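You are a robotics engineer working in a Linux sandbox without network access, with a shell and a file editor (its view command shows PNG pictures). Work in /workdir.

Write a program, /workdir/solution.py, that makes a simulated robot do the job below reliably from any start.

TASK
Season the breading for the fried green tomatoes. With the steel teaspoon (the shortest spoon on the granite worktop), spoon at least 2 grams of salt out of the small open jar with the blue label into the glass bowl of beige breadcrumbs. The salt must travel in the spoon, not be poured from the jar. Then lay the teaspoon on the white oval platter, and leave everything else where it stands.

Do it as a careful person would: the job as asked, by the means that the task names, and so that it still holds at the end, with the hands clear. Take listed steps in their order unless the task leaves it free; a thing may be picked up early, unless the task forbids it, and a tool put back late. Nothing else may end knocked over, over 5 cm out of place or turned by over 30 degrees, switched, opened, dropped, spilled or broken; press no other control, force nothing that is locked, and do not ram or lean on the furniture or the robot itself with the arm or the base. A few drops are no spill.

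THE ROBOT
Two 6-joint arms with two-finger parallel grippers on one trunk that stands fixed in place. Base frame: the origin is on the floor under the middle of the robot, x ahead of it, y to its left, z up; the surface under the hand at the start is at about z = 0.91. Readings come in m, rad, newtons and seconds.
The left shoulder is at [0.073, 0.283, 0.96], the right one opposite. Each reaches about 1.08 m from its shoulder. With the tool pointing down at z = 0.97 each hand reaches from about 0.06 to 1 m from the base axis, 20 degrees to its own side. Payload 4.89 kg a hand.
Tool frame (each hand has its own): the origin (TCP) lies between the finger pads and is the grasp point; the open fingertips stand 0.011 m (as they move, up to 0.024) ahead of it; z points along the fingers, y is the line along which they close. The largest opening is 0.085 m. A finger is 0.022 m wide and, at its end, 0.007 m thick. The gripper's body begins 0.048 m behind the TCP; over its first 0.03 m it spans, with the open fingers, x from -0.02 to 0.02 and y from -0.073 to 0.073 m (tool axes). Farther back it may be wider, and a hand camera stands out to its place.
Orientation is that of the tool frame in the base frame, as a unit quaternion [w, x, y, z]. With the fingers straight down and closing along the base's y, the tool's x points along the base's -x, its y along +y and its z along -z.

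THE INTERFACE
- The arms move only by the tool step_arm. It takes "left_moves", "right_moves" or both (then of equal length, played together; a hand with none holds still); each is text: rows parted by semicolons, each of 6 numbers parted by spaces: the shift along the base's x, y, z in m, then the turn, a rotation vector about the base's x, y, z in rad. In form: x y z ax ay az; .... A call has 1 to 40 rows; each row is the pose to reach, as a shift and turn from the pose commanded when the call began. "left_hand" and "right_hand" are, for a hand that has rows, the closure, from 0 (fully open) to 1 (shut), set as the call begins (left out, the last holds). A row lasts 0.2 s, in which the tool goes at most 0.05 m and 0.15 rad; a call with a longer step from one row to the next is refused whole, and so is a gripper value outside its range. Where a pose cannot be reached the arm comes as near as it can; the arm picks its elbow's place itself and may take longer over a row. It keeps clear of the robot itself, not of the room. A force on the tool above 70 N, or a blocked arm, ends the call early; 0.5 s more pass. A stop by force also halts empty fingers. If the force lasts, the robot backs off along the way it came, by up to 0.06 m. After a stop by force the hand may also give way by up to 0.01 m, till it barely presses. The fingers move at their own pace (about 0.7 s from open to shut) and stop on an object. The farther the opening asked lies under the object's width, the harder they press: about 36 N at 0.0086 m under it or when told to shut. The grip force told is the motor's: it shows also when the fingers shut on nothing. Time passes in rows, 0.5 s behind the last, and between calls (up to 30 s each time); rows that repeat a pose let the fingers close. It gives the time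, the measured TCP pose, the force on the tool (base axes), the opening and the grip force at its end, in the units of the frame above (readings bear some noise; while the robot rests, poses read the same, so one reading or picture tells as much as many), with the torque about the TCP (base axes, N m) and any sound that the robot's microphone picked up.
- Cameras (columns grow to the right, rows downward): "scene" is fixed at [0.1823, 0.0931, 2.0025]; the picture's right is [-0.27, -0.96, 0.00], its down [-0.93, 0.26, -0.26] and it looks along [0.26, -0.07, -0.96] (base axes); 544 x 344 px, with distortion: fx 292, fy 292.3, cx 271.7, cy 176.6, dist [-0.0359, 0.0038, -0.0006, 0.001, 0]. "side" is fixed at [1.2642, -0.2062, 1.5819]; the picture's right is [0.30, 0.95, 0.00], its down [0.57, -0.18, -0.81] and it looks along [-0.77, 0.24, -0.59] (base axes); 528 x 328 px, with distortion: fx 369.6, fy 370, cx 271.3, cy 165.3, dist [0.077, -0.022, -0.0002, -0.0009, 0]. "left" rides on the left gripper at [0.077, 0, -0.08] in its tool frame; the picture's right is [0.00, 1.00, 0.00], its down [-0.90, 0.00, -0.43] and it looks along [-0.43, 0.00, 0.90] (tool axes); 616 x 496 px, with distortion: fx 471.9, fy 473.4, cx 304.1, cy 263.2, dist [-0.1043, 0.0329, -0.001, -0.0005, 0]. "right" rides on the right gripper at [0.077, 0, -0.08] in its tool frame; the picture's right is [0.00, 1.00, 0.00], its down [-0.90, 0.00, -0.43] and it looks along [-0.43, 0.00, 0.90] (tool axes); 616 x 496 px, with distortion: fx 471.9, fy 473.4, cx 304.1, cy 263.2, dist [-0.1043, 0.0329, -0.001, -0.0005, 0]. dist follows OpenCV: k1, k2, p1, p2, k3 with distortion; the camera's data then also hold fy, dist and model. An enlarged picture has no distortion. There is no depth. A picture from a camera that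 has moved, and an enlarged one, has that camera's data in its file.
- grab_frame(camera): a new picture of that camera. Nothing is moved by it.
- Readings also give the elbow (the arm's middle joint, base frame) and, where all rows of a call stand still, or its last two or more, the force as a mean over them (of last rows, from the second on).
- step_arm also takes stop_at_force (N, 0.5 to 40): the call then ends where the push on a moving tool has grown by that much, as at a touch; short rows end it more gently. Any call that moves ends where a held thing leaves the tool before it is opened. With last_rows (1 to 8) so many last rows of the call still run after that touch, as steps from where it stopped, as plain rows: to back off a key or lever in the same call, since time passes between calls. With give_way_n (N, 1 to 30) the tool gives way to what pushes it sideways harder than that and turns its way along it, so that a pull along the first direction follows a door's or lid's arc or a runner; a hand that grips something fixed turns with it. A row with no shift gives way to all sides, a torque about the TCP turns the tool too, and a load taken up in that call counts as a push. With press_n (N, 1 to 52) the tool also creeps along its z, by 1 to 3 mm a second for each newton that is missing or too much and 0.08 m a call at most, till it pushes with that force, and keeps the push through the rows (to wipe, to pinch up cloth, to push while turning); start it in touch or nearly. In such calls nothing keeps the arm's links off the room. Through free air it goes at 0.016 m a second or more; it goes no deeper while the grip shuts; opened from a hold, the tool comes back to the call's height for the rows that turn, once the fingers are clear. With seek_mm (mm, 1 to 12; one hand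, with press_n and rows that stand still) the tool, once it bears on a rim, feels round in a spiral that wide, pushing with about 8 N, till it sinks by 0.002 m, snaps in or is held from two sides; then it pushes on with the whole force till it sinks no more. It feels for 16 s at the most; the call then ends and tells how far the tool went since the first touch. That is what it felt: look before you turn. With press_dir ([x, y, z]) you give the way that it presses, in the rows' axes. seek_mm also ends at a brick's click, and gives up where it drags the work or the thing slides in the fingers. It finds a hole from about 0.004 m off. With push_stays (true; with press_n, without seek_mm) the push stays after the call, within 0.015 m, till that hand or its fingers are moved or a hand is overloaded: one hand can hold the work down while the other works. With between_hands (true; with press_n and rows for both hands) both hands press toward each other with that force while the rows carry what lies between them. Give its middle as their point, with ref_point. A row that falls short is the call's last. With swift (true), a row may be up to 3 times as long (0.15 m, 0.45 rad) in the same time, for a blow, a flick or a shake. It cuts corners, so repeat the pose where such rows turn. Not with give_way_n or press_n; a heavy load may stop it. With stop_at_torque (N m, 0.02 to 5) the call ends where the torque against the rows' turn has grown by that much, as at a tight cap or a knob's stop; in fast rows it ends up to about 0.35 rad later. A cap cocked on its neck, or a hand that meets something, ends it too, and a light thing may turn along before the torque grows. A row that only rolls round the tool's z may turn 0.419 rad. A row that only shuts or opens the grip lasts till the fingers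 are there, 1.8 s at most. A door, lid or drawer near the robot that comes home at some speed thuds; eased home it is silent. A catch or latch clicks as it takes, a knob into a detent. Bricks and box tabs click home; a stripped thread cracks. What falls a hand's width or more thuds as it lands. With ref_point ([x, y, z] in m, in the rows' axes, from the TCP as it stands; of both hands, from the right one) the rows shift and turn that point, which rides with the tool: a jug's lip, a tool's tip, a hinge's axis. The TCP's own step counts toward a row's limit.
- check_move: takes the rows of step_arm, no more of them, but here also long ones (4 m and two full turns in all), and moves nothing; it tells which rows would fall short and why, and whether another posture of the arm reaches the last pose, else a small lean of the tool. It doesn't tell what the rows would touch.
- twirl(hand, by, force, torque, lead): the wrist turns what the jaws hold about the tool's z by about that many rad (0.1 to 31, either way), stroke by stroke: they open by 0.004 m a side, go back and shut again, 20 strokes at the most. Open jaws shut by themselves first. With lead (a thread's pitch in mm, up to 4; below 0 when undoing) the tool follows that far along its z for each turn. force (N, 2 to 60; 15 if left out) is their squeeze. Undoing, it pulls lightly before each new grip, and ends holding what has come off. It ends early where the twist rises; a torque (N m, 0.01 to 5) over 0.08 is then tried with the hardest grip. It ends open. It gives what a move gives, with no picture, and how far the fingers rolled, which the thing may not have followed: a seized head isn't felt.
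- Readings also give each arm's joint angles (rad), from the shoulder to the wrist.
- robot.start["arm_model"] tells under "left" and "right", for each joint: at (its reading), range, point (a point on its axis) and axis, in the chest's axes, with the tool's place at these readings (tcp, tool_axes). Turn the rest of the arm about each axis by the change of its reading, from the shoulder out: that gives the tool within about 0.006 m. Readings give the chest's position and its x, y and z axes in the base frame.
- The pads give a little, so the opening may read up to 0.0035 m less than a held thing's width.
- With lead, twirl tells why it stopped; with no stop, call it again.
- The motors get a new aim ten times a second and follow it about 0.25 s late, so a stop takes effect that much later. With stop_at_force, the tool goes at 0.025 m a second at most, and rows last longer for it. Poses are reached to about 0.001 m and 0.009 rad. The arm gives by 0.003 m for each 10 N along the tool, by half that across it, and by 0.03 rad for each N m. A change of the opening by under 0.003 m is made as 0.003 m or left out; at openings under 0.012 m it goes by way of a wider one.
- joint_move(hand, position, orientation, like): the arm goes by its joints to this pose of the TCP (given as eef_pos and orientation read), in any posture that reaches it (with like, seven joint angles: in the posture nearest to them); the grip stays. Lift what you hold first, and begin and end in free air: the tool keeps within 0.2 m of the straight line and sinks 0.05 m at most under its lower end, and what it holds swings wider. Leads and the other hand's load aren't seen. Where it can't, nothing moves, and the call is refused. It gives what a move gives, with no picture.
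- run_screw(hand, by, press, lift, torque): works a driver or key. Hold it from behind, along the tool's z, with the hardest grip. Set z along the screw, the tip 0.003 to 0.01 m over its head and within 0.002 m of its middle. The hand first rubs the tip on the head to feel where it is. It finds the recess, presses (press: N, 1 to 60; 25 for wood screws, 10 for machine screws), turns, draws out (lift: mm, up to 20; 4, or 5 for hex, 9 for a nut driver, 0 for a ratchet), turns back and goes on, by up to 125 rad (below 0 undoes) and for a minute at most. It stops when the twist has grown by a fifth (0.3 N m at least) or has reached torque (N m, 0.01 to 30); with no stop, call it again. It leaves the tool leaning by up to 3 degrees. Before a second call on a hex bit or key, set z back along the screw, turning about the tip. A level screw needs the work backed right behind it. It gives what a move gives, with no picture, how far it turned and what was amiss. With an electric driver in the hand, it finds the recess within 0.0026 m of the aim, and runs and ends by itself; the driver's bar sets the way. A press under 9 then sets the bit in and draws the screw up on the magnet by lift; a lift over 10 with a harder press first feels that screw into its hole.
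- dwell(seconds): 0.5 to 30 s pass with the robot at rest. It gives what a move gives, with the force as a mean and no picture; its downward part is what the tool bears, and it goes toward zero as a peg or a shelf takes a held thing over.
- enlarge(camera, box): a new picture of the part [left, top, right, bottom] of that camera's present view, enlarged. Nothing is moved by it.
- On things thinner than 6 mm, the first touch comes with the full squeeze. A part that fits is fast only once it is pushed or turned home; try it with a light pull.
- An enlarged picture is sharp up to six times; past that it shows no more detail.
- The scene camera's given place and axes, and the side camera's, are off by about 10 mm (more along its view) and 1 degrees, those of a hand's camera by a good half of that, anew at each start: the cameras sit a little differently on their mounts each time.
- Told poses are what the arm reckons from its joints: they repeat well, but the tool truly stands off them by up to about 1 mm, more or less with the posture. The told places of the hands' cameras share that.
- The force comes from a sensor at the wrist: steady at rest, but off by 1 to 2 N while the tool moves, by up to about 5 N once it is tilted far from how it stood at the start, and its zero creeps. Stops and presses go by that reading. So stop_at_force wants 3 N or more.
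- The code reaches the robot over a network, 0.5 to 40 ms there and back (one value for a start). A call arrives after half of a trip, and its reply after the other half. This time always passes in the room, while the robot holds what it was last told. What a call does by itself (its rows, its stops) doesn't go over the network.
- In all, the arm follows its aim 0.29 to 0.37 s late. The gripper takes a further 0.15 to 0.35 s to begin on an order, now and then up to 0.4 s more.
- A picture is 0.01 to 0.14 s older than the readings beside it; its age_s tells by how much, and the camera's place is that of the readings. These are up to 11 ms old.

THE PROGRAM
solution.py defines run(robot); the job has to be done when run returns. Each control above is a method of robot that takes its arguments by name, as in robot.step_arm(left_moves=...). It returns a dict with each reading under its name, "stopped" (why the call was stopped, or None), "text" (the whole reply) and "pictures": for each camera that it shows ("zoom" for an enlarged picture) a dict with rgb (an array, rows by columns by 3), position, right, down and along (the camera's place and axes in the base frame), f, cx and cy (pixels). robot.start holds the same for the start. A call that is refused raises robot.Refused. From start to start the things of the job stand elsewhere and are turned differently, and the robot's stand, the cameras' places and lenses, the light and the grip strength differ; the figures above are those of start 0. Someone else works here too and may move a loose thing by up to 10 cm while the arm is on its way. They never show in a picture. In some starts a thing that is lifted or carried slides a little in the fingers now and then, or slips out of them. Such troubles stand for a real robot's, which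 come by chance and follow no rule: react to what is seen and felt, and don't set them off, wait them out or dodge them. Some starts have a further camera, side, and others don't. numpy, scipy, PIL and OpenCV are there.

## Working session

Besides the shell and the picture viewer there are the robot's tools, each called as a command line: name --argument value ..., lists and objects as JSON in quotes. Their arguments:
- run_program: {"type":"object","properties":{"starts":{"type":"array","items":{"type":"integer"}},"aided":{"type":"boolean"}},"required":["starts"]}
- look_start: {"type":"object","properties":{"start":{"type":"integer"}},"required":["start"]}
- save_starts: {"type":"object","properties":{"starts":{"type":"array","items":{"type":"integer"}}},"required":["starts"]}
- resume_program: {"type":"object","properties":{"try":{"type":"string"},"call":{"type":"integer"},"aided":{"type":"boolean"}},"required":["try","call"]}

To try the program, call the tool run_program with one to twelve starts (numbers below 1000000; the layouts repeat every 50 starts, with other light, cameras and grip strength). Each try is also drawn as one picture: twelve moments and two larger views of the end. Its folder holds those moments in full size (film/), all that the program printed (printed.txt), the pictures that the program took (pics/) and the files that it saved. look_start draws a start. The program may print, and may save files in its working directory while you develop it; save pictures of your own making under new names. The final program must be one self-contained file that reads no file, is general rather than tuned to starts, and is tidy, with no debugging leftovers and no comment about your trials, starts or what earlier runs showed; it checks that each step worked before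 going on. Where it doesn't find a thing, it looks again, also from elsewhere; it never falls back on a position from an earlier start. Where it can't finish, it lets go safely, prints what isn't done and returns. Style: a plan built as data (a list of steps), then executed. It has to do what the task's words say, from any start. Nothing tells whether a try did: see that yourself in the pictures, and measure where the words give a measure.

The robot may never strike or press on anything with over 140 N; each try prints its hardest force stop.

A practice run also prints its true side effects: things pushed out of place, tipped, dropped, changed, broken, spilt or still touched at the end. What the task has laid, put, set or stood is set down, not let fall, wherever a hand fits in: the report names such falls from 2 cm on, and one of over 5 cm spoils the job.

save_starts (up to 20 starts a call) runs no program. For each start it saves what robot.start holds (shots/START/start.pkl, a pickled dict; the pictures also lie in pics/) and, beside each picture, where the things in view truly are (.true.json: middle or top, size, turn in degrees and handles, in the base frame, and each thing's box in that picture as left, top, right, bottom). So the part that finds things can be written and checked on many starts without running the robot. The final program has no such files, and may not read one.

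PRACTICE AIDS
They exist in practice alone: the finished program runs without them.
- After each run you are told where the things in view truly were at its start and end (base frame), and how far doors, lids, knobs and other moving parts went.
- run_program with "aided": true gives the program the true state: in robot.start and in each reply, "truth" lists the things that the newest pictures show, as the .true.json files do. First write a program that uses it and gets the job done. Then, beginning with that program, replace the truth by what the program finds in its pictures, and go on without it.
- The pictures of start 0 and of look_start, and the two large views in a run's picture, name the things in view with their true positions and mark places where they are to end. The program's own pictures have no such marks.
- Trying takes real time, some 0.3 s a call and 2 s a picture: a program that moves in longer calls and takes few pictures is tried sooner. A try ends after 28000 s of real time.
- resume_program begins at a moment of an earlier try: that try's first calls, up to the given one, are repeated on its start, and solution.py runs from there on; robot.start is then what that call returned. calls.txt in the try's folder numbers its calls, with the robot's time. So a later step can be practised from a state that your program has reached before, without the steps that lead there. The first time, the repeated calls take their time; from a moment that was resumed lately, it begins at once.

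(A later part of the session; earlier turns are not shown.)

run_program --starts '[4,19,7]' --aided true

```text
start 4: the program crashed; ended at 87 s after 61 calls; force stops 0; side effects: teaspoon is still touched; picture: runs/015_start4/film.png
truly, at the start (base frame, m): teaspoon middle [0.356, -0.17, 0.917], turned 38.0 degrees; salt jar middle [0.516, 0.002, 0.942], turned 52.0 degrees; crumb bowl middle [0.821, 0.184, 0.956], turned -90.0 degrees; serving platter middle [0.32, 0.3, 0.924], turned -90.0 degrees; salt jar cap middle [0.57, -0.15, 0.918], turned -90.0 degrees; green tomato slice middle [0.544, 0.403, 0.92], turned -121.0 degrees; glass lid middle [0.82, -0.187, 1.093], turned -109.0 degrees; green tomato slice middle [0.554, 0.324, 0.92], turned -168.0 degrees; green tomato slice middle [0.653, 0.393, 0.92], turned 51.0 degrees; baking tray middle [0.591, 0.274, 0.922], turned -92.0 degrees; paper towel middle [0.591, 0.273, 0.914], its own corners [[0.484, 0.452, 0.915], [0.474, 0.1, 0.914], [0.698, 0.094, 0.914], [0.708, 0.446, 0.914]], 100% lying open; green tomato slice middle [0.663, 0.307, 0.92], turned 4.0 degrees; green tomato slice middle [0.543, 0.244, 0.92], turned 145.0 degrees; electric skillet middle [0.818, -0.181, 0.992], turned -90.0 degrees; green tomato slice middle [0.666, 0.235, 0.921], turned -43.0 degrees; bamboo board middle [0.795, -0.194, 0.919], turned -90.0 degrees
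truly, at the end (base frame, m): teaspoon middle [0.353, -0.173, 1.022], turned 40.0 degrees; salt jar middle [0.516, 0.002, 0.942], turned 52.0 degrees; crumb bowl middle [0.821, 0.184, 0.956], turned -90.0 degrees; serving platter middle [0.32, 0.3, 0.924], turned -90.0 degrees; salt jar cap middle [0.57, -0.15, 0.918], turned -90.0 degrees; green tomato slice middle [0.55, 0.159, 0.92], turned 98.0 degrees
STOP 42 t=67 stopped in row 5 (left hand): the held thing left the tool; the commanded pose is now the measured one [ 0.336 -0.185  1.007]
While trying to take the teaspoon: the teaspoon slipped out of the fingers.
take take
Traceback (most recent call last):
  File "solution.py", line 1154, in run
    try:_run(Spy(robot))
        ~~~~^^^^^^^^^^^^
  File "solution.py", line 1091, in run
    step.action(job)
    ~~~~~~~~~~~^^^^^
  File "solution.py", line 1146, in act
    try:step.action(job)
        ~~~~~~~~~~~^^^^^
  File "solution.py", line 994, in take_spoon
    self.inspect_spoon()
    ~~~~~~~~~~~~~~~~~~^^
  File "solution.py", line 1138, in _s
    old=self.robot.tag;self.robot.tag+='_held';g=_insp(self);self.robot.tag=old;w=grip_frame(*WORKING_GRIP);t=truth(self,'teaspoon');P=self.arm.where(self.grip);e=''
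                                                 ~~~~~^^^^^^
  File "solution.py", line 870, in inspect_spoon
    grip = HELD_SPOON.grip_seen(view, tool, self.grip)
  File "solution.py", line 688, in grip_seen
    pose, fit = self.fit(view, lambda values: pose_of(frame_for(values), *tool), grid)
                ~~~~~~~~^^^^^^^^^^^^^^^^^^^^^^^^^^^^^^^^^^^^^^^^^^^^^^^^^^^^^^^^^^^^^^
  File "solution.py", line 616, in fit
    distance = np.linalg.norm(placed(self.outline.mean(0), pose_for(np.mean(grid, 1))) - view.origin)
                                                                    ~~~~~~~^^^^^^^^^
ValueError: setting an array element with a sequence. The requested array has an inhomogeneous shape after 1 dimensions. The detected shape was (3,) + inhomogeneous part.

start 19: the program crashed; ended at 96 s after 70 calls; force stops 0; side effects: teaspoon is still touched; picture: runs/015_start19/film.png
truly, at the start (base frame, m): teaspoon middle [0.383, -0.233, 0.917], turned 93.0 degrees; salt jar middle [0.526, -0.079, 0.942], turned -177.0 degrees; crumb bowl middle [0.871, 0.084, 0.956], turned -90.0 degrees; serving platter middle [0.37, 0.2, 0.924], turned -90.0 degrees; green tomato slice middle [0.604, 0.224, 0.92], turned -168.0 degrees; green tomato slice middle [0.593, 0.144, 0.92], turned 145.0 degrees; green tomato slice middle [0.594, 0.303, 0.92], turned -121.0 degrees; salt jar cap middle [0.62, -0.25, 0.918], turned -90.0 degrees; baking tray middle [0.641, 0.174, 0.922], turned -92.0 degrees; paper towel middle [0.641, 0.173, 0.914], its own corners [[0.534, 0.352, 0.915], [0.524, 0.0, 0.914], [0.748, -0.006, 0.914], [0.758, 0.346, 0.914]], 100% lying open; green tomato slice middle [0.6, 0.059, 0.92], turned 98.0 degrees; green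 tomato slice middle [0.713, 0.207, 0.92], turned 4.0 degrees; green tomato slice middle [0.703, 0.292, 0.92], turned 51.0 degrees; green tomato slice middle [0.716, 0.135, 0.921], turned -43.0 degrees; green tomato slice middle [0.706, 0.059, 0.92], turned -90.0 degrees; glass lid middle [0.87, -0.287, 1.093], turned -109.0 degrees
truly, at the end (base frame, m): teaspoon middle [0.383, -0.234, 1.02], turned -87.0 degrees; salt jar middle [0.526, -0.079, 0.942], turned -177.0 degrees; crumb bowl middle [0.871, 0.084, 0.956], turned -90.0 degrees; serving platter middle [0.37, 0.2, 0.924], turned -90.0 degrees; salt jar cap middle [0.62, -0.25, 0.918], turned -90.0 degrees; green tomato slice middle [0.6, 0.059, 0.92], turned 98.0 degrees; green tomato slice middle [0.593, 0.144, 0.92], turned 145.0 degrees; green tomato slice middle [0.706, 0.059, 0.92], turned -90.0 degrees
turn take
Traceback (most recent call last):
  File "solution.py", line 1154, in run
    try:_run(Spy(robot))
        ~~~~^^^^^^^^^^^^
  File "solution.py", line 1091, in run
    step.action(job)
    ~~~~~~~~~~~^^^^^
  File "solution.py", line 1146, in act
    try:step.action(job)
        ~~~~~~~~~~~^^^^^
  File "solution.py", line 994, in take_spoon
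    self.inspect_spoon()
    ~~~~~~~~~~~~~~~~~~^^
  File "solution.py", line 1138, in _s
    old=self.robot.tag;self.robot.tag+='_held';g=_insp(self);self.robot.tag=old;w=grip_frame(*WORKING_GRIP);t=truth(self,'teaspoon');P=self.arm.where(self.grip);e=''
                                                 ~~~~~^^^^^^
  File "solution.py", line 870, in inspect_spoon
    grip = HELD_SPOON.grip_seen(view, tool, self.grip)
  File "solution.py", line 688, in grip_seen
    pose, fit = self.fit(view, lambda values: pose_of(frame_for(values), *tool), grid)
                ~~~~~~~~^^^^^^^^^^^^^^^^^^^^^^^^^^^^^^^^^^^^^^^^^^^^^^^^^^^^^^^^^^^^^^
  File "solution.py", line 616, in fit
    distance = np.linalg.norm(placed(self.outline.mean(0), pose_for(np.mean(grid, 1))) - view.origin)
                                                                    ~~~~~~~^^^^^^^^^
ValueError: setting an array element with a sequence. The requested array has an inhomogeneous shape after 1 dimensions. The detected shape was (3,) + inhomogeneous part.

start 7: the program crashed; ended at 70 s after 45 calls; force stops 0; side effects: teaspoon is still touched; picture: runs/015_start7/film.png
truly, at the start (base frame, m): teaspoon middle [0.423, -0.219, 0.917], turned -50.0 degrees; salt jar middle [0.574, 0.014, 0.942], turned -87.0 degrees; crumb bowl middle [0.871, 0.184, 0.956], turned -90.0 degrees; serving platter middle [0.37, 0.3, 0.924], turned -90.0 degrees; green tomato slice middle [0.604, 0.324, 0.92], turned -168.0 degrees; green tomato slice middle [0.594, 0.403, 0.92], turned -121.0 degrees; green tomato slice middle [0.593, 0.244, 0.92], turned 145.0 degrees; baking tray middle [0.641, 0.274, 0.922], turned -92.0 degrees; paper towel middle [0.641, 0.273, 0.914], its own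 corners [[0.534, 0.452, 0.915], [0.524, 0.1, 0.914], [0.748, 0.094, 0.914], [0.758, 0.446, 0.914]], 100% lying open; green tomato slice middle [0.703, 0.392, 0.92], turned 51.0 degrees; green tomato slice middle [0.713, 0.307, 0.92], turned 4.0 degrees; green tomato slice middle [0.6, 0.159, 0.92], turned 98.0 degrees; green tomato slice middle [0.716, 0.235, 0.921], turned -43.0 degrees; salt jar cap middle [0.62, -0.15, 0.918], turned -90.0 degrees; green tomato slice middle [0.706, 0.159, 0.92], turned -90.0 degrees; dredging fork middle [0.555, 0.65, 0.921], turned -86.0 degrees
truly, at the end (base frame, m): teaspoon middle [0.423, -0.218, 1.021], turned -52.0 degrees; salt jar middle [0.574, 0.014, 0.942], turned -87.0 degrees; crumb bowl middle [0.871, 0.184, 0.956], turned -90.0 degrees; serving platter middle [0.37, 0.3, 0.924], turned -90.0 degrees; salt jar cap middle [0.62, -0.15, 0.918], turned -90.0 degrees; green tomato slice middle [0.6, 0.159, 0.92], turned 98.0 degrees
truly, parts that move: heat dial turns from 0 (shut) to 220 (open) degrees: 40 at the start, 40 to 40 on the way, 40 at the end
take
Traceback (most recent call last):
  File "solution.py", line 1154, in run
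    try:_run(Spy(robot))
        ~~~~^^^^^^^^^^^^
  File "solution.py", line 1091, in run
    step.action(job)
    ~~~~~~~~~~~^^^^^
  File "solution.py", line 1146, in act
    try:step.action(job)
        ~~~~~~~~~~~^^^^^
  File "solution.py", line 994, in take_spoon
    self.inspect_spoon()
    ~~~~~~~~~~~~~~~~~~^^
  File "solution.py", line 1138, in _s
    old=self.robot.tag;self.robot.tag+='_held';g=_insp(self);self.robot.tag=old;w=grip_frame(*WORKING_GRIP);t=truth(self,'teaspoon');P=self.arm.where(self.grip);e=''
                                                 ~~~~~^^^^^^
  File "solution.py", line 870, in inspect_spoon
    grip = HELD_SPOON.grip_seen(view, tool, self.grip)
  File "solution.py", line 688, in grip_seen
    pose, fit = self.fit(view, lambda values: pose_of(frame_for(values), *tool), grid)
                ~~~~~~~~^^^^^^^^^^^^^^^^^^^^^^^^^^^^^^^^^^^^^^^^^^^^^^^^^^^^^^^^^^^^^^
  File "solution.py", line 616, in fit
    distance = np.linalg.norm(placed(self.outline.mean(0), pose_for(np.mean(grid, 1))) - view.origin)
                                                                    ~~~~~~~^^^^^^^^^
ValueError: setting an array element with a sequence. The requested array has an inhomogeneous shape after 1 dimensions. The detected shape was (3,) + inhomogeneous part.
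```

```bash
cd /workdir && wc -l src/*.py dev_log.py && cat src/a_head.py src/b_arm.py
```

```text
  116 src/a_head.py
  222 src/b_arm.py
  114 src/c_eye.py
   64 src/d_calib.py
  232 src/e_find.py
  350 src/f_job.py
   57 dev_log.py
 1155 total
"""Spoon salt from the open jar into the bowl of breadcrumbs, then lay the teaspoon on the platter.

One hand does the work and finds everything with its own camera; the other waits high up.
Lengths are in metres. Headings, pitches and rolls are in degrees.
"""
from collections import namedtuple
from itertools import product

import cv2
import numpy as np
from scipy import fft, ndimage
from scipy.optimize import least_squares, minimize
from scipy.spatial.transform import Rotation

# ------------------------------------------------------------------ the things

WORKTOP_Z = 0.91

# The teaspoon as it lies: distance from the tip, half width, height of the upper edge.
SPOON_SHAPE = np.array([
    [0, 3.0, 9.8], [2, 6.2, 9.7], [6, 9.0, 9.6], [11, 11.7, 9.6], [16, 13.4, 9.7],
    [21, 14.3, 9.8], [26, 14.5, 9.9], [31, 13.9, 10.0], [36, 12.1, 10.2], [41, 8.7, 10.6],
    [44, 4.9, 11.2], [47, 2.6, 12.2], [52, 2.1, 13.0], [60, 2.2, 12.3], [70, 2.5, 10.4],
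    [80, 2.9, 8.2], [90, 3.4, 6.1], [100, 3.8, 4.0], [110, 4.1, 2.4], [120, 4.3, 1.5],
    [130, 4.4, 1.4], [137, 3.8, 2.0], [140, 1.0, 2.4]]) / 1000
SPOON_LENGTH = 0.14
SPOON_BOWL_LENGTH = 0.045
SPOON_TIP_HEIGHT = 0.0096

JAR_RADIUS, JAR_HEIGHT, JAR_RING_HEIGHT = 0.030, 0.064, 0.0475
BOWL_RADIUS, BOWL_HEIGHT = 0.102, 0.092
CRUMBS_RADIUS, CRUMBS_HEIGHT = 0.083, 0.029
PLATTER_AXES, PLATTER_HEIGHT, PLATTER_FLOOR = (0.18, 0.123), 0.028, 0.006

UP = np.array([0.0, 0.0, 1.0])


class Trouble(Exception):
    """A step did not work."""


class Dropped(Trouble):
    """The spoon has left the fingers."""


# ------------------------------------------------------------------ geometry

# Where a frame is to stand: x along the heading and z up, then pitched down and rolled.
Pose = namedtuple("Pose", "point heading pitch roll", defaults=(0.0, 0.0))
# A frame that rides on the tool: its origin and axes in the tool's frame.
Frame = namedtuple("Frame", "origin axes")
# An upright cylinder that the hand keeps out of.
Obstacle = namedtuple("Obstacle", "centre radius top")


def attitude(heading, pitch=0.0, roll=0.0):
    return Rotation.from_euler("ZYX", [heading, pitch, roll], degrees=True).as_matrix()


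def ahead(heading):
    return attitude(heading)[:, 0]


def bearing(start, end):
    return np.degrees(np.arctan2(end[1] - start[1], end[0] - start[0]))


def at_height(point, z):
    return np.array([point[0], point[1], z])


def gap(a, b):
    """Distance between two points, seen from above."""
    return np.hypot(a[0] - b[0], a[1] - b[1])


def rotation_vector(matrix):
    return Rotation.from_matrix(matrix).as_rotvec()


def raised(pose, by):
    return pose._replace(point=pose.point + by * UP)


def turned(pose, by, distance):
    """A pose turned about the upright through a point that far behind its origin."""
    heading = pose.heading + by
    return pose._replace(point=pose.point + distance * (ahead(heading) - ahead(pose.heading)), heading=heading)


def angle_between(a, b):
    return abs((a - b + 180) % 360 - 180)


def tool_for(frame, pose):
    """The tool's place and axes that put a frame in a pose."""
    tool = attitude(*pose[1:]) @ frame.axes.T
    return pose.point - tool @ frame.origin, tool


def pose_of(frame, place, tool):
    """The pose that a frame has with the tool at this place and with these axes."""
    return Pose(place + tool @ frame.origin, *Rotation.from_matrix(tool @ frame.axes).as_euler("ZYX", degrees=True))


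# Pitch 0 has the fingers straight down and the camera on the heading's side of them.
HAND = Frame(np.zeros(3), np.diag([1.0, -1.0, -1.0]))


def grip_frame(distance, lean):
    """The spoon's tip frame when the fingers stand on the worktop that far from the tip."""
    axes = HAND.axes @ attitude(0, lean)
    fingertip = np.array([-0.011 * np.sign(lean), 0.0, 0.024])
    return Frame(fingertip + axes @ [distance, 0.0, SPOON_TIP_HEIGHT], axes)


# ------------------------------------------------------------------ the arms

class Chain:
    """Kinematics of one arm."""

    TURNING = [0, 1, 3, 4, 5, 6]

    def __init__(self, start, side):
        model = start["arm_model"][side]
        chest = np.array(start["chest position"])
        self.zero = np.array(model["at"])[self.TURNING]
        self.points = np.array(model["point"])[self.TURNING] + chest
        axes = np.array(model["axis"])[self.TURNING]
        self.axes = axes / np.linalg.norm(axes, axis=1, keepdims=True)
        self.tcp = np.array(model["tcp"]) + chest
        self.tool = Rotation.from_matrix(np.array(model["tool_axes"]).T).as_matrix()
        self.low, self.high = (np.array(model["range"])[self.TURNING] + [0.04, -0.04]).T
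        # Turned farther out, the shoulder would meet the worktop; leaning back, the elbow the room.
        self.low[:3] = np.maximum(self.low[:3], [-0.1, -0.85, 0.3])
        self.low[4], self.high[4] = 0.3, np.pi - 0.3

    def forward(self, angles):
        """The tool's place and axes, and each joint's point and axis."""
        turns = Rotation.from_rotvec(self.axes * (angles - self.zero)[:, None]).as_matrix()
        turned, shift, points, axes = np.eye(3), np.zeros(3), [], []
        for point, axis, turn in zip(self.points, self.axes, turns):
            points.append(turned @ point + shift)
            axes.append(turned @ axis)
            shift = shift + turned @ (point - turn @ point)
            turned = turned @ turn
        return turned @ self.tcp + shift, turned @ self.tool, np.array(points), np.array(axes)

    def solve(self, place, tool, angles):
        """Joint angles near the given ones that reach the pose, or None."""
        for _ in range(20):
            now, now_tool, points, axes = self.forward(angles)
            error = np.r_[place - now, 0.3 * rotation_vector(tool @ now_tool.T)]
            if np.linalg.norm(error) < 5e-4:
                return angles
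            jacobian = np.vstack([np.cross(axes, now - points).T, 0.3 * axes.T])
            step = np.linalg.solve(jacobian.T @ jacobian + 1e-5 * np.eye(6), jacobian.T @ error)
            angles = angles + step * min(1.0, 0.3 / np.abs(step).max())
        return None

    def posture(self, place, tool):
        """The joint angles that reach the pose with the elbow up, or None."""
        foot, angles = self.points[0], self.zero.copy()
        angles[0] += self.axes[0, 2] * np.radians(bearing(foot, place) - bearing(foot, self.tcp))
        _, now_tool, _, axes = self.forward(angles)
        angles[5] += rotation_vector(tool @ now_tool.T) @ axes[5]
        angles = self.solve(place, tool, angles)
        if angles is None:
            return None
        angles[5] = (angles[5] + np.pi) % (2 * np.pi) - np.pi
        return angles if ((angles >= self.low) & (angles <= self.high)).all() else None


def hand_hull():
    """Points on the half-open hand and its camera, in the tool's frame."""
    sections = [(0.011, 0.021, 0.024), (0.011, 0.027, 0.010), (0.013, 0.036, -0.008), (0.015, 0.046, -0.027),
                (0.017, 0.058, -0.05), (0.018, 0.068, -0.075), (0.03, 0.03, -0.107), (0.03, 0.03, -0.18)]
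    points = [(i * x, j * y, z) for x, y, z in sections for i in (-1, 1) for j in (-1, 0, 1)]
    points += [(x, y, z) for x, z in ((-0.056, -0.088), (0.087, -0.088), (0.098, -0.11))
               for y in (-0.017, 0.017)]
    return np.array(points)


class Arm:
    """One arm: plans paths for a frame on its tool, checks them and moves along them."""

    HULL = hand_hull()
    WRIST_RADIUS = 0.06
    MARGIN = 0.004

    def __init__(self, job, side):
        self.job, self.robot, self.side = job, job.robot, side
        self.chain = Chain(self.robot.start, side)
        self.eye = Eye(self)

    def read(self, name):
        return self.job.readings[f"{self.side}_{name}"]

    def tool(self):
        w, x, y, z = self.read("orientation")
        return np.array(self.read("eef_pos")), Rotation.from_quat([x, y, z, w]).as_matrix()

    def angles(self):
        return np.array(self.read("joint angles"))[Chain.TURNING]

    def where(self, frame):
        return pose_of(frame, *self.tool())

    def outward(self, point):
        """The heading from this arm's foot to a point."""
        return bearing(self.chain.points[0], point)

    def room(self, place, tool, angles):
        """The least distance from the hand and the wrist to an obstacle."""
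        wrist = np.vstack([self.chain.forward(angles)[2][3:], place - 0.242 * tool[:, 2]])
        points = np.vstack([place + self.HULL @ tool.T, wrist])
        radii = np.r_[np.zeros(len(self.HULL)), np.full(len(wrist), self.WRIST_RADIUS)]
        least = wrist[:, 2].min() - self.WRIST_RADIUS - self.job.worktop - PLATTER_HEIGHT
        for obstacle in self.job.obstacles():
            beside = np.linalg.norm(points[:, :2] - obstacle.centre[:2], axis=1) - obstacle.radius
            least = min(least, (np.maximum(beside, points[:, 2] - obstacle.top) - radii).min())
        return least

    def can_hold(self, frame, poses, margin=MARGIN):
        """Whether the arm can take each of the poses, wherever it comes from."""
        for pose in poses:
            place, tool = tool_for(frame, pose)
            angles = self.chain.posture(place, tool)
            if angles is None or self.room(place, tool, angles) < margin:
                return False
        return True

    def is_free(self, rows):
        """Whether the joints can follow the rows, clear of what is known and of the robot itself."""
        angles = self.angles()
        low, high = np.minimum(self.chain.low, angles) - 0.02, np.maximum(self.chain.high, angles) + 0.02
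        room = min(self.MARGIN, self.room(*self.tool(), angles)) - 0.002
        for place, tool in rows:
            reached = self.chain.solve(place, tool, angles)
            if reached is None or np.abs(reached - angles).max() > 0.5:
                return False
            angles = reached
            if (angles < low).any() or (angles > high).any() or self.room(place, tool, angles) < room:
                return False
        some = rows[::-1][::len(rows) // 40 + 1][::-1]
        return "fall short" not in self.robot.check_move(**{f"{self.side}_moves": self.row_text(some)})["text"]

    @staticmethod
    def rows_along(tool_at, step, turn):
        """Tool poses, one a row, along a path that is given as a function from 0 to 1."""
        fine = [tool_at(t) for t in np.linspace(0, 1, 13)]
        shift = max(np.linalg.norm(b[0] - a[0]) for a, b in zip(fine, fine[1:]))
        swing = max(np.linalg.norm(rotation_vector(b[1] @ a[1].T)) for a, b in zip(fine, fine[1:]))
        count = int(np.ceil(12 * max(shift / step, np.degrees(swing) / turn, 0.01)))
        return [tool_at(k / count) for k in range(1, count + 1)]

    def straight(self, frame, poses, step=0.04, turn=7.0):
        """Rows that take the frame straight through the poses; None if no way round is free."""
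        start = self.where(frame)
        windings = sorted(range(-720, 721, 360), key=lambda w: abs(poses[0].heading + w - start.heading))
        for winding in windings[:2]:
            keys = [np.r_[start.point, start[1:]]]
            keys += [np.r_[pose.point, pose.heading + winding, pose[2:]] for pose in poses]
            rows = []
            for a, b in zip(keys, keys[1:]):
                def tool_at(t, a=a, b=b):
                    values = a + (b - a) * t
                    return tool_for(frame, Pose(values[:3], *values[3:]))
                rows += self.rows_along(tool_at, step, turn)
            if self.is_free(rows):
                return rows
        return None

    def by_joints(self, frame, pose):
        """Rows that turn the joints evenly to a pose; None if that is not free or dips."""
        start, end = self.angles(), self.chain.posture(*tool_for(frame, pose))
        rows = self.rows_along(lambda t: self.chain.forward(start + (end - start) * t)[:2], 0.035, 7.0)
        heights = [min(place[2], (place + tool @ frame.origin)[2]) for place, tool in [self.tool()] + rows]
        return rows if min(heights) > min(heights[0], heights[-1]) - 0.01 and self.is_free(rows) else None

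    def row_text(self, rows):
        place, tool = self.tool()
        lines, last = [], np.zeros(3)
        for point, axes in rows:
            turn = rotation_vector(axes @ tool.T)
            if np.linalg.norm(turn - last) > np.pi:
                turn *= 1 - 2 * np.pi / np.linalg.norm(turn)
            lines.append(" ".join(f"{value:.5f}" for value in np.r_[point - place, turn]))
            last = turn
        return "; ".join(lines)

    def follow(self, rows, closure=None, touch=None, settle=2):
        """Runs the rows. With touch (N), returns whether a touch ended them."""
        turns = [np.linalg.norm(rotation_vector(b[1] @ a[1].T)) for a, b in zip(rows, rows[1:])]
        rows_per_call = int(min(37, 2.8 / max(turns + [0.01])))
        for part in np.array_split(np.arange(len(rows)), -(-len(rows) // rows_per_call)):
            chunk = [rows[i] for i in part]
            order = {f"{self.side}_moves": self.row_text(chunk + chunk[-1:] * (0 if touch else settle))}
            if closure is not None:
                order[f"{self.side}_hand"] = closure
            if touch:
                order["stop_at_force"] = touch
            self.job.readings = reply = self.robot.step_arm(**order)
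            self.job.check_grip()
            if reply["stopped"] and touch:
                return True
            if reply["stopped"]:
                raise Trouble(f"the {self.side} arm was stopped: {reply['stopped']}")
            if np.linalg.norm(self.tool()[0] - chunk[-1][0]) > 0.008:
                raise Trouble(f"the {self.side} arm fell short of its aim")
        return False

    def move(self, frame, poses, step=0.04, turn=7.0, **how):
        """Goes straight through the poses."""
        rows = self.straight(frame, poses, step, turn)
        if rows is None:
            raise Trouble(f"the {self.side} arm finds no free way")
        return self.follow(rows, **how)

    def travel(self, frame, poses, **how):
        """Goes to the first of the poses that it has a free way to, and returns that pose or None."""
        for pose in poses:
            if self.can_hold(frame, [pose]):
                rows = self.straight(frame, [pose]) or self.by_joints(frame, pose)
                if rows:
                    self.follow(rows, **how)
                    return pose
        return None

    def rise(self, frame, height, step=0.02):
        start = self.where(frame)
        if start.point[2] < height - 0.005:
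            self.move(frame, [start._replace(point=at_height(start.point, height))], step, settle=0)

    def set_fingers(self, closure):
        self.follow([self.tool()], closure=closure)
```

```bash
cd /workdir && cat src/c_eye.py src/d_calib.py src/e_find.py
```

```text
# ------------------------------------------------------------------ pictures

class View:
    """A picture with its camera's geometry."""

    def __init__(self, picture, mount_error=np.zeros(6), balance=np.ones(3)):
        self.picture = picture
        self.rgb = np.asarray(picture["rgb"], np.float32)
        self.focal = np.array([picture["f"], picture.get("fy", picture["f"])])
        self.middle = np.array([picture["cx"], picture["cy"]])
        self.lens = np.array(picture.get("dist", np.zeros(5)), float)
        self.balance = balance
        self.place(mount_error)

    def place(self, mount_error):
        told = np.column_stack([self.picture[name] for name in ("right", "down", "along")])
        self.origin = self.picture["position"] + told @ mount_error[:3]
        self.axes = (Rotation.from_matrix(told) * Rotation.from_rotvec(mount_error[3:])).as_matrix()

    def project(self, points):
        """Pixels of points in the base frame; far off the picture for those out of view."""
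        local = (points - self.origin) @ self.axes
        x, y = np.moveaxis(local[..., :2] / np.maximum(local[..., 2:], 1e-6), -1, 0)
        x, y = np.clip(x, -1.2, 1.2), np.clip(y, -1.2, 1.2)
        k1, k2, p1, p2, k3 = self.lens
        r = x * x + y * y
        gain = 1 + r * (k1 + r * (k2 + r * k3))
        bent = np.stack([x * gain + 2 * p1 * x * y + p2 * (r + 2 * x * x),
                         y * gain + 2 * p2 * x * y + p1 * (r + 2 * y * y)], -1)
        return bent * self.focal + self.middle

    def on_level(self, pixels, z):
        """Where the rays through the pixels meet a level plane."""
        bent = ((pixels - self.middle) / self.focal).reshape(-1, 1, 2)
        straight = cv2.undistortPoints(bent, np.eye(3), self.lens).reshape(-1, 2)
        rays = np.c_[straight, np.ones(len(straight))] @ self.axes.T
        return self.origin + rays * ((z - self.origin[2]) / rays[:, 2:])

    def sees(self, points, border=2):
        pixels = self.project(points)
        size = np.array(self.rgb.shape[1::-1])
        return ((pixels >= border) & (pixels <= size - 1 - border)).all(-1)

    def sample(self, points, image=None):
        """An image's values at a two-dimensional array of points."""
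        pixels = self.project(points).astype(np.float32)
        return cv2.remap(self.rgb if image is None else image, pixels[..., 0], pixels[..., 1],
                         cv2.INTER_LINEAR, borderMode=cv2.BORDER_REPLICATE)

    def from_above(self, z, cell, centre=None, half=0.45):
        """A map of the level z (rows along x, columns along y): colours, what is seen, points."""
        if centre is None:
            centre = self.on_level(np.array(self.rgb.shape[1::-1]) / 2, z)[0]
        steps = np.arange(-half, half, cell)
        x, y = np.meshgrid(centre[0] + steps, centre[1] + steps, indexing="ij")
        points = np.stack([x, y, np.full_like(x, z)], -1)
        seen = self.sees(points)
        if seen.any():
            box = ndimage.find_objects(seen.astype(int))[0]
            points, seen = points[box], seen[box]
        pixels_per_cell = cell * self.focal[0] / np.linalg.norm(at_height(centre, z) - self.origin)
        image = cv2.GaussianBlur(self.rgb, (0, 0), 0.4 * pixels_per_cell) if pixels_per_cell > 1.5 else None
        return self.sample(points, image), seen, points


class Eye:
    """A hand's camera, with its colour cast and, once that is measured, the error of its mount."""

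    def __init__(self, arm):
        self.arm = arm
        self.mount_error = np.zeros(6)
        self.first = arm.robot.start["pictures"][arm.side]
        self.casts = [self.cast(self.first)]
        view = View(self.first)
        place, tool = arm.tool()
        self.origin, self.axes = tool.T @ (view.origin - place), tool.T @ view.axes
        # Pitch 0 looks straight down, with the heading at the top of the picture.
        self.frame = Frame(self.origin, -self.axes[:, [1, 0, 2]])

    @staticmethod
    def cast(picture):
        logs = np.log(np.asarray(picture["rgb"], float)[::4, ::4].reshape(-1, 3) + 20)
        return np.median(logs - logs.mean(1, keepdims=True), 0)

    def view_of(self, picture):
        return View(picture, self.mount_error, np.exp(-np.median(self.casts, 0)))

    def take(self):
        picture = self.arm.robot.grab_frame(camera=self.arm.side)["pictures"][self.arm.side]
        self.casts.append(self.cast(picture))
        return self.view_of(picture)

    def enlarge(self, points, margin):
        """An enlarged picture of the given points and that many pixels round them."""
        place, tool = self.arm.tool()
        right, down, along = (tool @ self.axes).T
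        view = self.view_of(dict(self.first, position=place + tool @ self.origin, right=right, down=down, along=along))
        pixels, size = view.project(points), np.array(view.rgb.shape[1::-1])
        corners = np.r_[np.clip(pixels.min(0) - margin, 0, size - 40), np.clip(pixels.max(0) + margin, 40, size)]
        reply = self.arm.robot.enlarge(camera=self.arm.side, box=[int(corner) for corner in corners])
        return self.view_of(reply["pictures"]["zoom"])

    def tool_of(self, view):
        """The tool's place and axes when the picture was taken."""
        told = View(view.picture)
        tool = Rotation.from_matrix(told.axes @ self.axes.T).as_matrix()
        return told.origin - tool @ self.origin, tool

    def look_at(self, target, distance, aims):
        """A view of the target from the first of the aims (heading, pitch) in reach, or None."""
        poses = [Pose(target + distance * attitude(*aim)[:, 2], *aim) for aim in aims]
        return self.take() if self.arm.travel(self.frame, poses) else None


# ------------------------------------------------------------------ measuring the camera's mount

def speckle(colours, cell):
    """The granite's grain, without the light and shade on it."""
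    grey = np.log(colours.mean(-1) + 20)
    return cv2.GaussianBlur(grey, (0, 0), 0.0006 / cell) - cv2.GaussianBlur(grey, (0, 0), 0.006 / cell)


def peak(scores):
    """Row and column of the highest score, finer than a cell; None if it lies at the edge."""
    i, j = np.unravel_index(scores.argmax(), scores.shape)
    if not (0 < i < scores.shape[0] - 1 and 0 < j < scores.shape[1] - 1):
        return None
    lines = (scores[i - 1:i + 2, j], scores[i, j - 1:j + 2])
    return np.array([i, j]) + [(a - c) / (2 * (a - 2 * b + c) - 1e-9) for a, b, c in lines]


def common_patches(first, second, centre, z, search, cell=0.001, half=15):
    """Pixels in two views that show the same patches of the worktop."""
    steps = np.arange(-0.22, 0.22, cell)
    x, y = np.meshgrid(centre[0] + steps, centre[1] + steps, indexing="ij")
    points = np.stack([x, y, np.full_like(x, z)], -1)
    maps = [speckle(view.sample(points), cell) for view in (first, second)]
    whole = ndimage.minimum_filter(first.sees(points) & second.sees(points), 2 * half + 7)
    wide = half + int(search / cell)
    pairs = []
    for i in range(wide, len(steps) - wide, 20):
        for j in range(wide, len(steps) - wide, 20):
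            patch = maps[0][i - half:i + half + 1, j - half:j + half + 1]
            if not whole[i, j] or patch.std() < 0.02:
                continue
            around = maps[1][i - wide:i + wide + 1, j - wide:j + wide + 1]
            scores = cv2.matchTemplate(around, patch, cv2.TM_CCOEFF_NORMED)
            best = peak(scores)
            if best is not None and scores.max() > 0.8:
                there = points[i, j] + np.r_[best - wide + half, 0] * cell
                pairs.append(np.r_[first.project(points[i, j]), second.project(there)])
    return np.reshape(pairs, (-1, 4))


def measure_mount(views, centre):
    """The mount's error and the worktop's height that make the views agree; None if they don't."""
    usual = np.array([0.01] * 3 + [0.02] * 3 + [0.002])
    couples = [(a, b) for i, a in enumerate(views) for b in views[:i]]

    def misfits(values):
        for view in views:
            view.place(values[:6])
        z = WORKTOP_Z + values[6]
        apart = [(a.on_level(p[:, :2], z) - b.on_level(p[:, 2:], z))[:, :2].ravel() for a, b, p in matches]
        return np.concatenate(apart + [values / usual * 0.0003]) / 0.0003

    values = np.zeros(7)
    for search, scales in ((0.04, (10, 1)), (0.004, (1,))):
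        matches = [(a, b, common_patches(a, b, centre, WORKTOP_Z + values[6], search)) for a, b in couples]
        matches = [match for match in matches if len(match[2]) >= 4]
        if len(matches) < len(views):
            return None
        for scale in scales:
            values = least_squares(misfits, values, loss="cauchy", f_scale=scale, x_scale=usual).x
        left_over = np.median(np.abs(misfits(values)))
    return (values[:6], WORKTOP_Z + values[6]) if left_over < 2 else None


# ------------------------------------------------------------------ finding things by their outlines

def lightness(colours):
    return np.log(colours.mean(-1) + 20)


def redness(colours):
    return np.log(colours[..., 0] + 20) - np.log(colours[..., 1:].mean(-1) + 20)


def yellowness(colours):
    return np.log(colours[..., :2].mean(-1) + 20) - np.log(colours[..., 2] + 20)


def edges(image, blur, faint):
    """Edges as complex numbers: twice their normal's angle, and a strength that tends to 1."""
    rows, columns = np.gradient(cv2.GaussianBlur(image, (0, 0), blur))
    slope = (rows + 1j * columns) * blur
    return (slope ** 2 / (np.abs(slope) ** 2 + faint ** 2)).astype(np.complex64)


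def normals(line):
    """Twice the angle of a closed line's normals, as complex numbers."""
    step = np.roll(line, -1, 0) - np.roll(line, 1, 0)
    along = step[:, 0] + 1j * step[:, 1]
    return -along ** 2 / (np.abs(along) ** 2 + 1e-18)


def placed(points, pose):
    return pose.point + points @ attitude(*pose[1:]).T


def oval(a, b, z, count=120):
    angles = np.linspace(0, 2 * np.pi, count, endpoint=False)
    return np.c_[a * np.cos(angles), b * np.sin(angles), np.full(count, z)]


class Thing:
    """Something that is known by its outline in one trait of the picture, and by a closer look."""

    name: str
    outline: np.ndarray     # a closed line in the thing's own frame
    parts = (slice(None),)  # of that line, which have to match each
    rest = 0.0              # height of that frame over what the thing stands on
    headings = (0,)         # to be tried
    cell = 0.001            # of the map that is searched
    faint = 0.02            # edges weaker than this count little
    trait = staticmethod(lightness)

    def find(self, view, floor, around=None, within=0.45):
        """The thing's pose in a view, or None."""
        found = [self.settle(view, guess) for guess in self.guesses(view, floor, around, within)]
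        found = [(fit.mean(), pose) for pose, fit in found if self.confirmed(view, pose, fit)]
        return max(found, key=lambda item: item[0])[1] if found else None

    def guesses(self, view, floor, around, within, count=4):
        """The poses whose outlines best match a map of the view."""
        level = floor + self.rest + self.outline[:, 2].mean()
        colours, seen, points = view.from_above(level, self.cell, around, within)
        if not seen.any():
            return []
        field = edges(self.trait(colours), 1.0, self.faint) * ndimage.binary_erosion(seen, iterations=3)
        field = cv2.GaussianBlur(field.real, (0, 0), 0.7) + 1j * cv2.GaussianBlur(field.imag, (0, 0), 0.7)
        middle = at_height(self.outline.mean(0), 0)
        reach = int(np.linalg.norm(self.outline - middle, axis=1).max() / self.cell)
        size = [fft.next_fast_len(max(n + reach, 2 * reach + 3)) for n in seen.shape]
        spectrum = fft.fft2(field, size)
        best, headings = np.zeros(seen.shape), np.zeros(seen.shape)
        for heading in self.headings:
            line = (self.outline - middle) @ attitude(heading).T
            cells = np.rint(line[:, :2] / self.cell).astype(int)
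            scores = np.inf
            for part in self.parts:
                template = np.zeros(size, np.complex64)
                np.add.at(template, (cells[part, 0], cells[part, 1]), normals(line)[part] / len(cells[part]))
                scores = np.minimum(scores, fft.ifft2(spectrum * fft.fft2(template).conj()).real)
            scores = scores[:seen.shape[0], :seen.shape[1]]
            headings[scores > best] = heading
            best = np.maximum(best, scores)
        tops = np.argwhere((best == ndimage.maximum_filter(best, 13)) & (best > 0.6 * best.max()))
        tops = sorted(map(tuple, tops), key=lambda top: -best[top])[:count]
        return [Pose(at_height(points[top] - attitude(headings[top]) @ middle, floor + self.rest), headings[top])
                for top in tops]

    def settle(self, view, guess):
        """The pose near a guess whose outline lies on the picture's edges, and each point's fit."""
        middle = at_height(self.outline.mean(0), 0)
        centre = placed(middle, guess)
        degrees_per_cell = np.degrees(self.cell / np.abs(self.outline - middle).max())

        def pose_for(values):
            heading = guess.heading + values[2:].sum() * degrees_per_cell
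            return Pose(centre + attitude(heading) @ (np.r_[values[:2], 0] * self.cell - middle), heading)

        return self.fit(view, pose_for, [range(-4, 5, 2)] * (2 if len(self.headings) == 1 else 3))

    def fit(self, view, pose_for, grid):
        """Varies some values, counted in cells, from a grid on till their pose's outline fits best."""
        image = self.trait(view.rgb)
        distance = np.linalg.norm(placed(self.outline.mean(0), pose_for(np.mean(grid, 1))) - view.origin)
        pixels_per_cell = self.cell * view.focal[0] / distance

        def fits(values, field):
            pixels = view.project(placed(self.outline, pose_for(values)))[:, ::-1]
            there = ndimage.map_coordinates(field, pixels.T, order=1)
            return (there * normals(pixels).conj()).real

        def climb(values, field):
            simplex = values + 0.8 * np.vstack([np.zeros(len(values)), np.eye(len(values))])
            return minimize(lambda v: -fits(v, field).mean(), values, method="Nelder-Mead",
                            options={"initial_simplex": simplex, "xatol": 0.03, "fatol": 2e-4})

        field = edges(image, max(0.7, 0.35 * pixels_per_cell), 2 * self.faint)
        wide, narrow = (ndimage.gaussian_filter(field, cells * pixels_per_cell) for cells in (1.0, 0.3))
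        trials = sorted(map(np.array, product(*grid)), key=lambda v: -fits(v, wide).mean())
        values = min((climb(trial, narrow) for trial in trials[:4]), key=lambda top: top.fun).x
        return pose_for(values), fits(values, field)

    def confirmed(self, view, pose, fit):
        raise NotImplementedError

    @staticmethod
    def colours_at(view, pose, points):
        """The colours at those of the points that are in view, against the picture's own cast."""
        points = placed(points, pose)
        points = points[view.sees(points)] if view.sees(points).any() else points
        return view.sample(points[None])[0] * view.balance


def spoon_outline(length):
    """The outline of so much of the teaspoon, from the tip on."""
    run = np.r_[0, np.cumsum(np.linalg.norm(np.diff(SPOON_SHAPE[:, :2], axis=0), axis=1))]
    marks = np.r_[np.arange(0, 0.056, 0.001), np.arange(0.056, run[-1], 0.0015)]
    along, width, height = (np.interp(marks, run, column) for column in SPOON_SHAPE.T)
    side = np.c_[-along, width, height - SPOON_TIP_HEIGHT][along <= length]
    return np.vstack([side, side[::-1] * [1, -1, 1]])


class Teaspoon(Thing):
    """Its frame lies at the tip, with x pointing away from the handle. Longer spoons don't match."""

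    name = "teaspoon"
    outline = spoon_outline(SPOON_LENGTH)
    rest = SPOON_TIP_HEIGHT
    headings = range(0, 360, 3)

    def __init__(self):
        in_bowl, across = self.outline[:, 0] > -SPOON_BOWL_LENGTH, normals(self.outline).real > -0.4
        self.parts = [in_bowl & across, in_bowl & ~across, ~in_bowl]

    def confirmed(self, view, pose, fit):
        beside = self.colours_at(view, pose, self.outline + np.sign(self.outline) * [0, 0.004, 0])
        tinted = np.percentile(np.hypot(yellowness(beside), redness(beside)), 70) > 0.15
        return fit.mean() > (0.52 if tinted else 0.42) and min(fit[part].mean() for part in self.parts) > 0.25


class HeldSpoon(Thing):
    """The part of the teaspoon that stands out of the fingers."""

    outline = spoon_outline(0.064)

    def grip_seen(self, view, tool, grip):
        """The spoon's frame on the tool, which may have slid or sagged from the given one; or None."""
        pivot = np.array([-0.085, 0.0, -0.003])

        def frame_for(values):
            slide, sag, side = values * self.cell
            axes = grip.axes @ attitude(0, np.degrees(sag / -pivot[0]))
            return Frame(grip.origin + grip.axes @ pivot + axes @ ([slide, side, 0] - pivot), axes)

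        grid = [range(-20, 21, 2), range(-15, 16, 3), [0]]
        pose, fit = self.fit(view, lambda values: pose_of(frame_for(values), *tool), grid)
        self.score = fit.mean()
        if fit.mean() < 0.3:
            return None
        return Frame(tool[1].T @ (pose.point - tool[0]), tool[1].T @ attitude(*pose[1:]))

    @staticmethod
    def grams(view, pose):
        """The salt in the spoon, judged by how much of its bowl is covered with grains."""
        cell = 0.00015
        along, across = np.meshgrid(np.arange(0.001, 0.036, cell), np.arange(-0.012, 0.012, cell), indexing="ij")
        points = placed(np.stack([-along, across, np.full_like(along, -0.002)], -1), pose)
        inside = np.abs(across) < np.interp(along, SPOON_SHAPE[:, 0], SPOON_SHAPE[:, 1]) - 0.003
        grain = np.abs(edges(lightness(view.sample(points)), 1.2, 0.04))
        covered = cv2.GaussianBlur(grain, (0, 0), 0.0012 / cell) > 0.35
        area = (covered & inside & view.sees(points)).sum() * cell ** 2
        return 2.5 * (area / 0.00042) ** 1.7


class Jar(Thing):
    """Known by the red ring round its open neck, which sets it apart from its red cap."""

    name = "salt jar"
    outline = oval(JAR_RADIUS, JAR_RADIUS, JAR_RING_HEIGHT)
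    cell, faint, trait = 0.0012, 0.04, staticmethod(redness)

    def confirmed(self, view, pose, fit):
        ring, inside = (redness(self.colours_at(view, pose, oval(r, r, JAR_RING_HEIGHT)))
                        for r in (JAR_RADIUS - 0.0012, JAR_RADIUS / 2))
        return fit.mean() > 0.4 and np.median(ring) > 0.3 > np.median(inside)


class Crumbs(Thing):
    """An even beige disc, yellower than buttermilk or flour and paler than wood."""

    name = "bowl of breadcrumbs"
    outline = oval(CRUMBS_RADIUS, CRUMBS_RADIUS, CRUMBS_HEIGHT)
    cell = 0.003

    def confirmed(self, view, pose, fit):
        inside = self.colours_at(view, pose, np.vstack([self.outline * [k, k, 1] for k in (0.4, 0.6, 0.8)]))
        return fit.mean() > 0.38 and np.mean(np.abs(yellowness(inside) - 0.2) < 0.085) > 0.6


class Platter(Thing):
    """A smooth white oval, with x along its length."""

    name = "platter"
    outline = oval(*PLATTER_AXES, PLATTER_HEIGHT, 240)
    headings = range(0, 180, 6)
    cell, faint = 0.003, 0.01

    def confirmed(self, view, pose, fit):
        inside = self.colours_at(view, pose, self.outline * [0.8, 0.8, 0.7])
        smooth = np.median(np.abs(np.diff(lightness(inside)))) < 0.015
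        return fit.mean() > 0.45 and smooth and np.mean(np.abs(yellowness(inside)) < 0.06) > 0.7


TEASPOON, HELD_SPOON, JAR, CRUMBS, PLATTER = Teaspoon(), HeldSpoon(), Jar(), Crumbs(), Platter()
```

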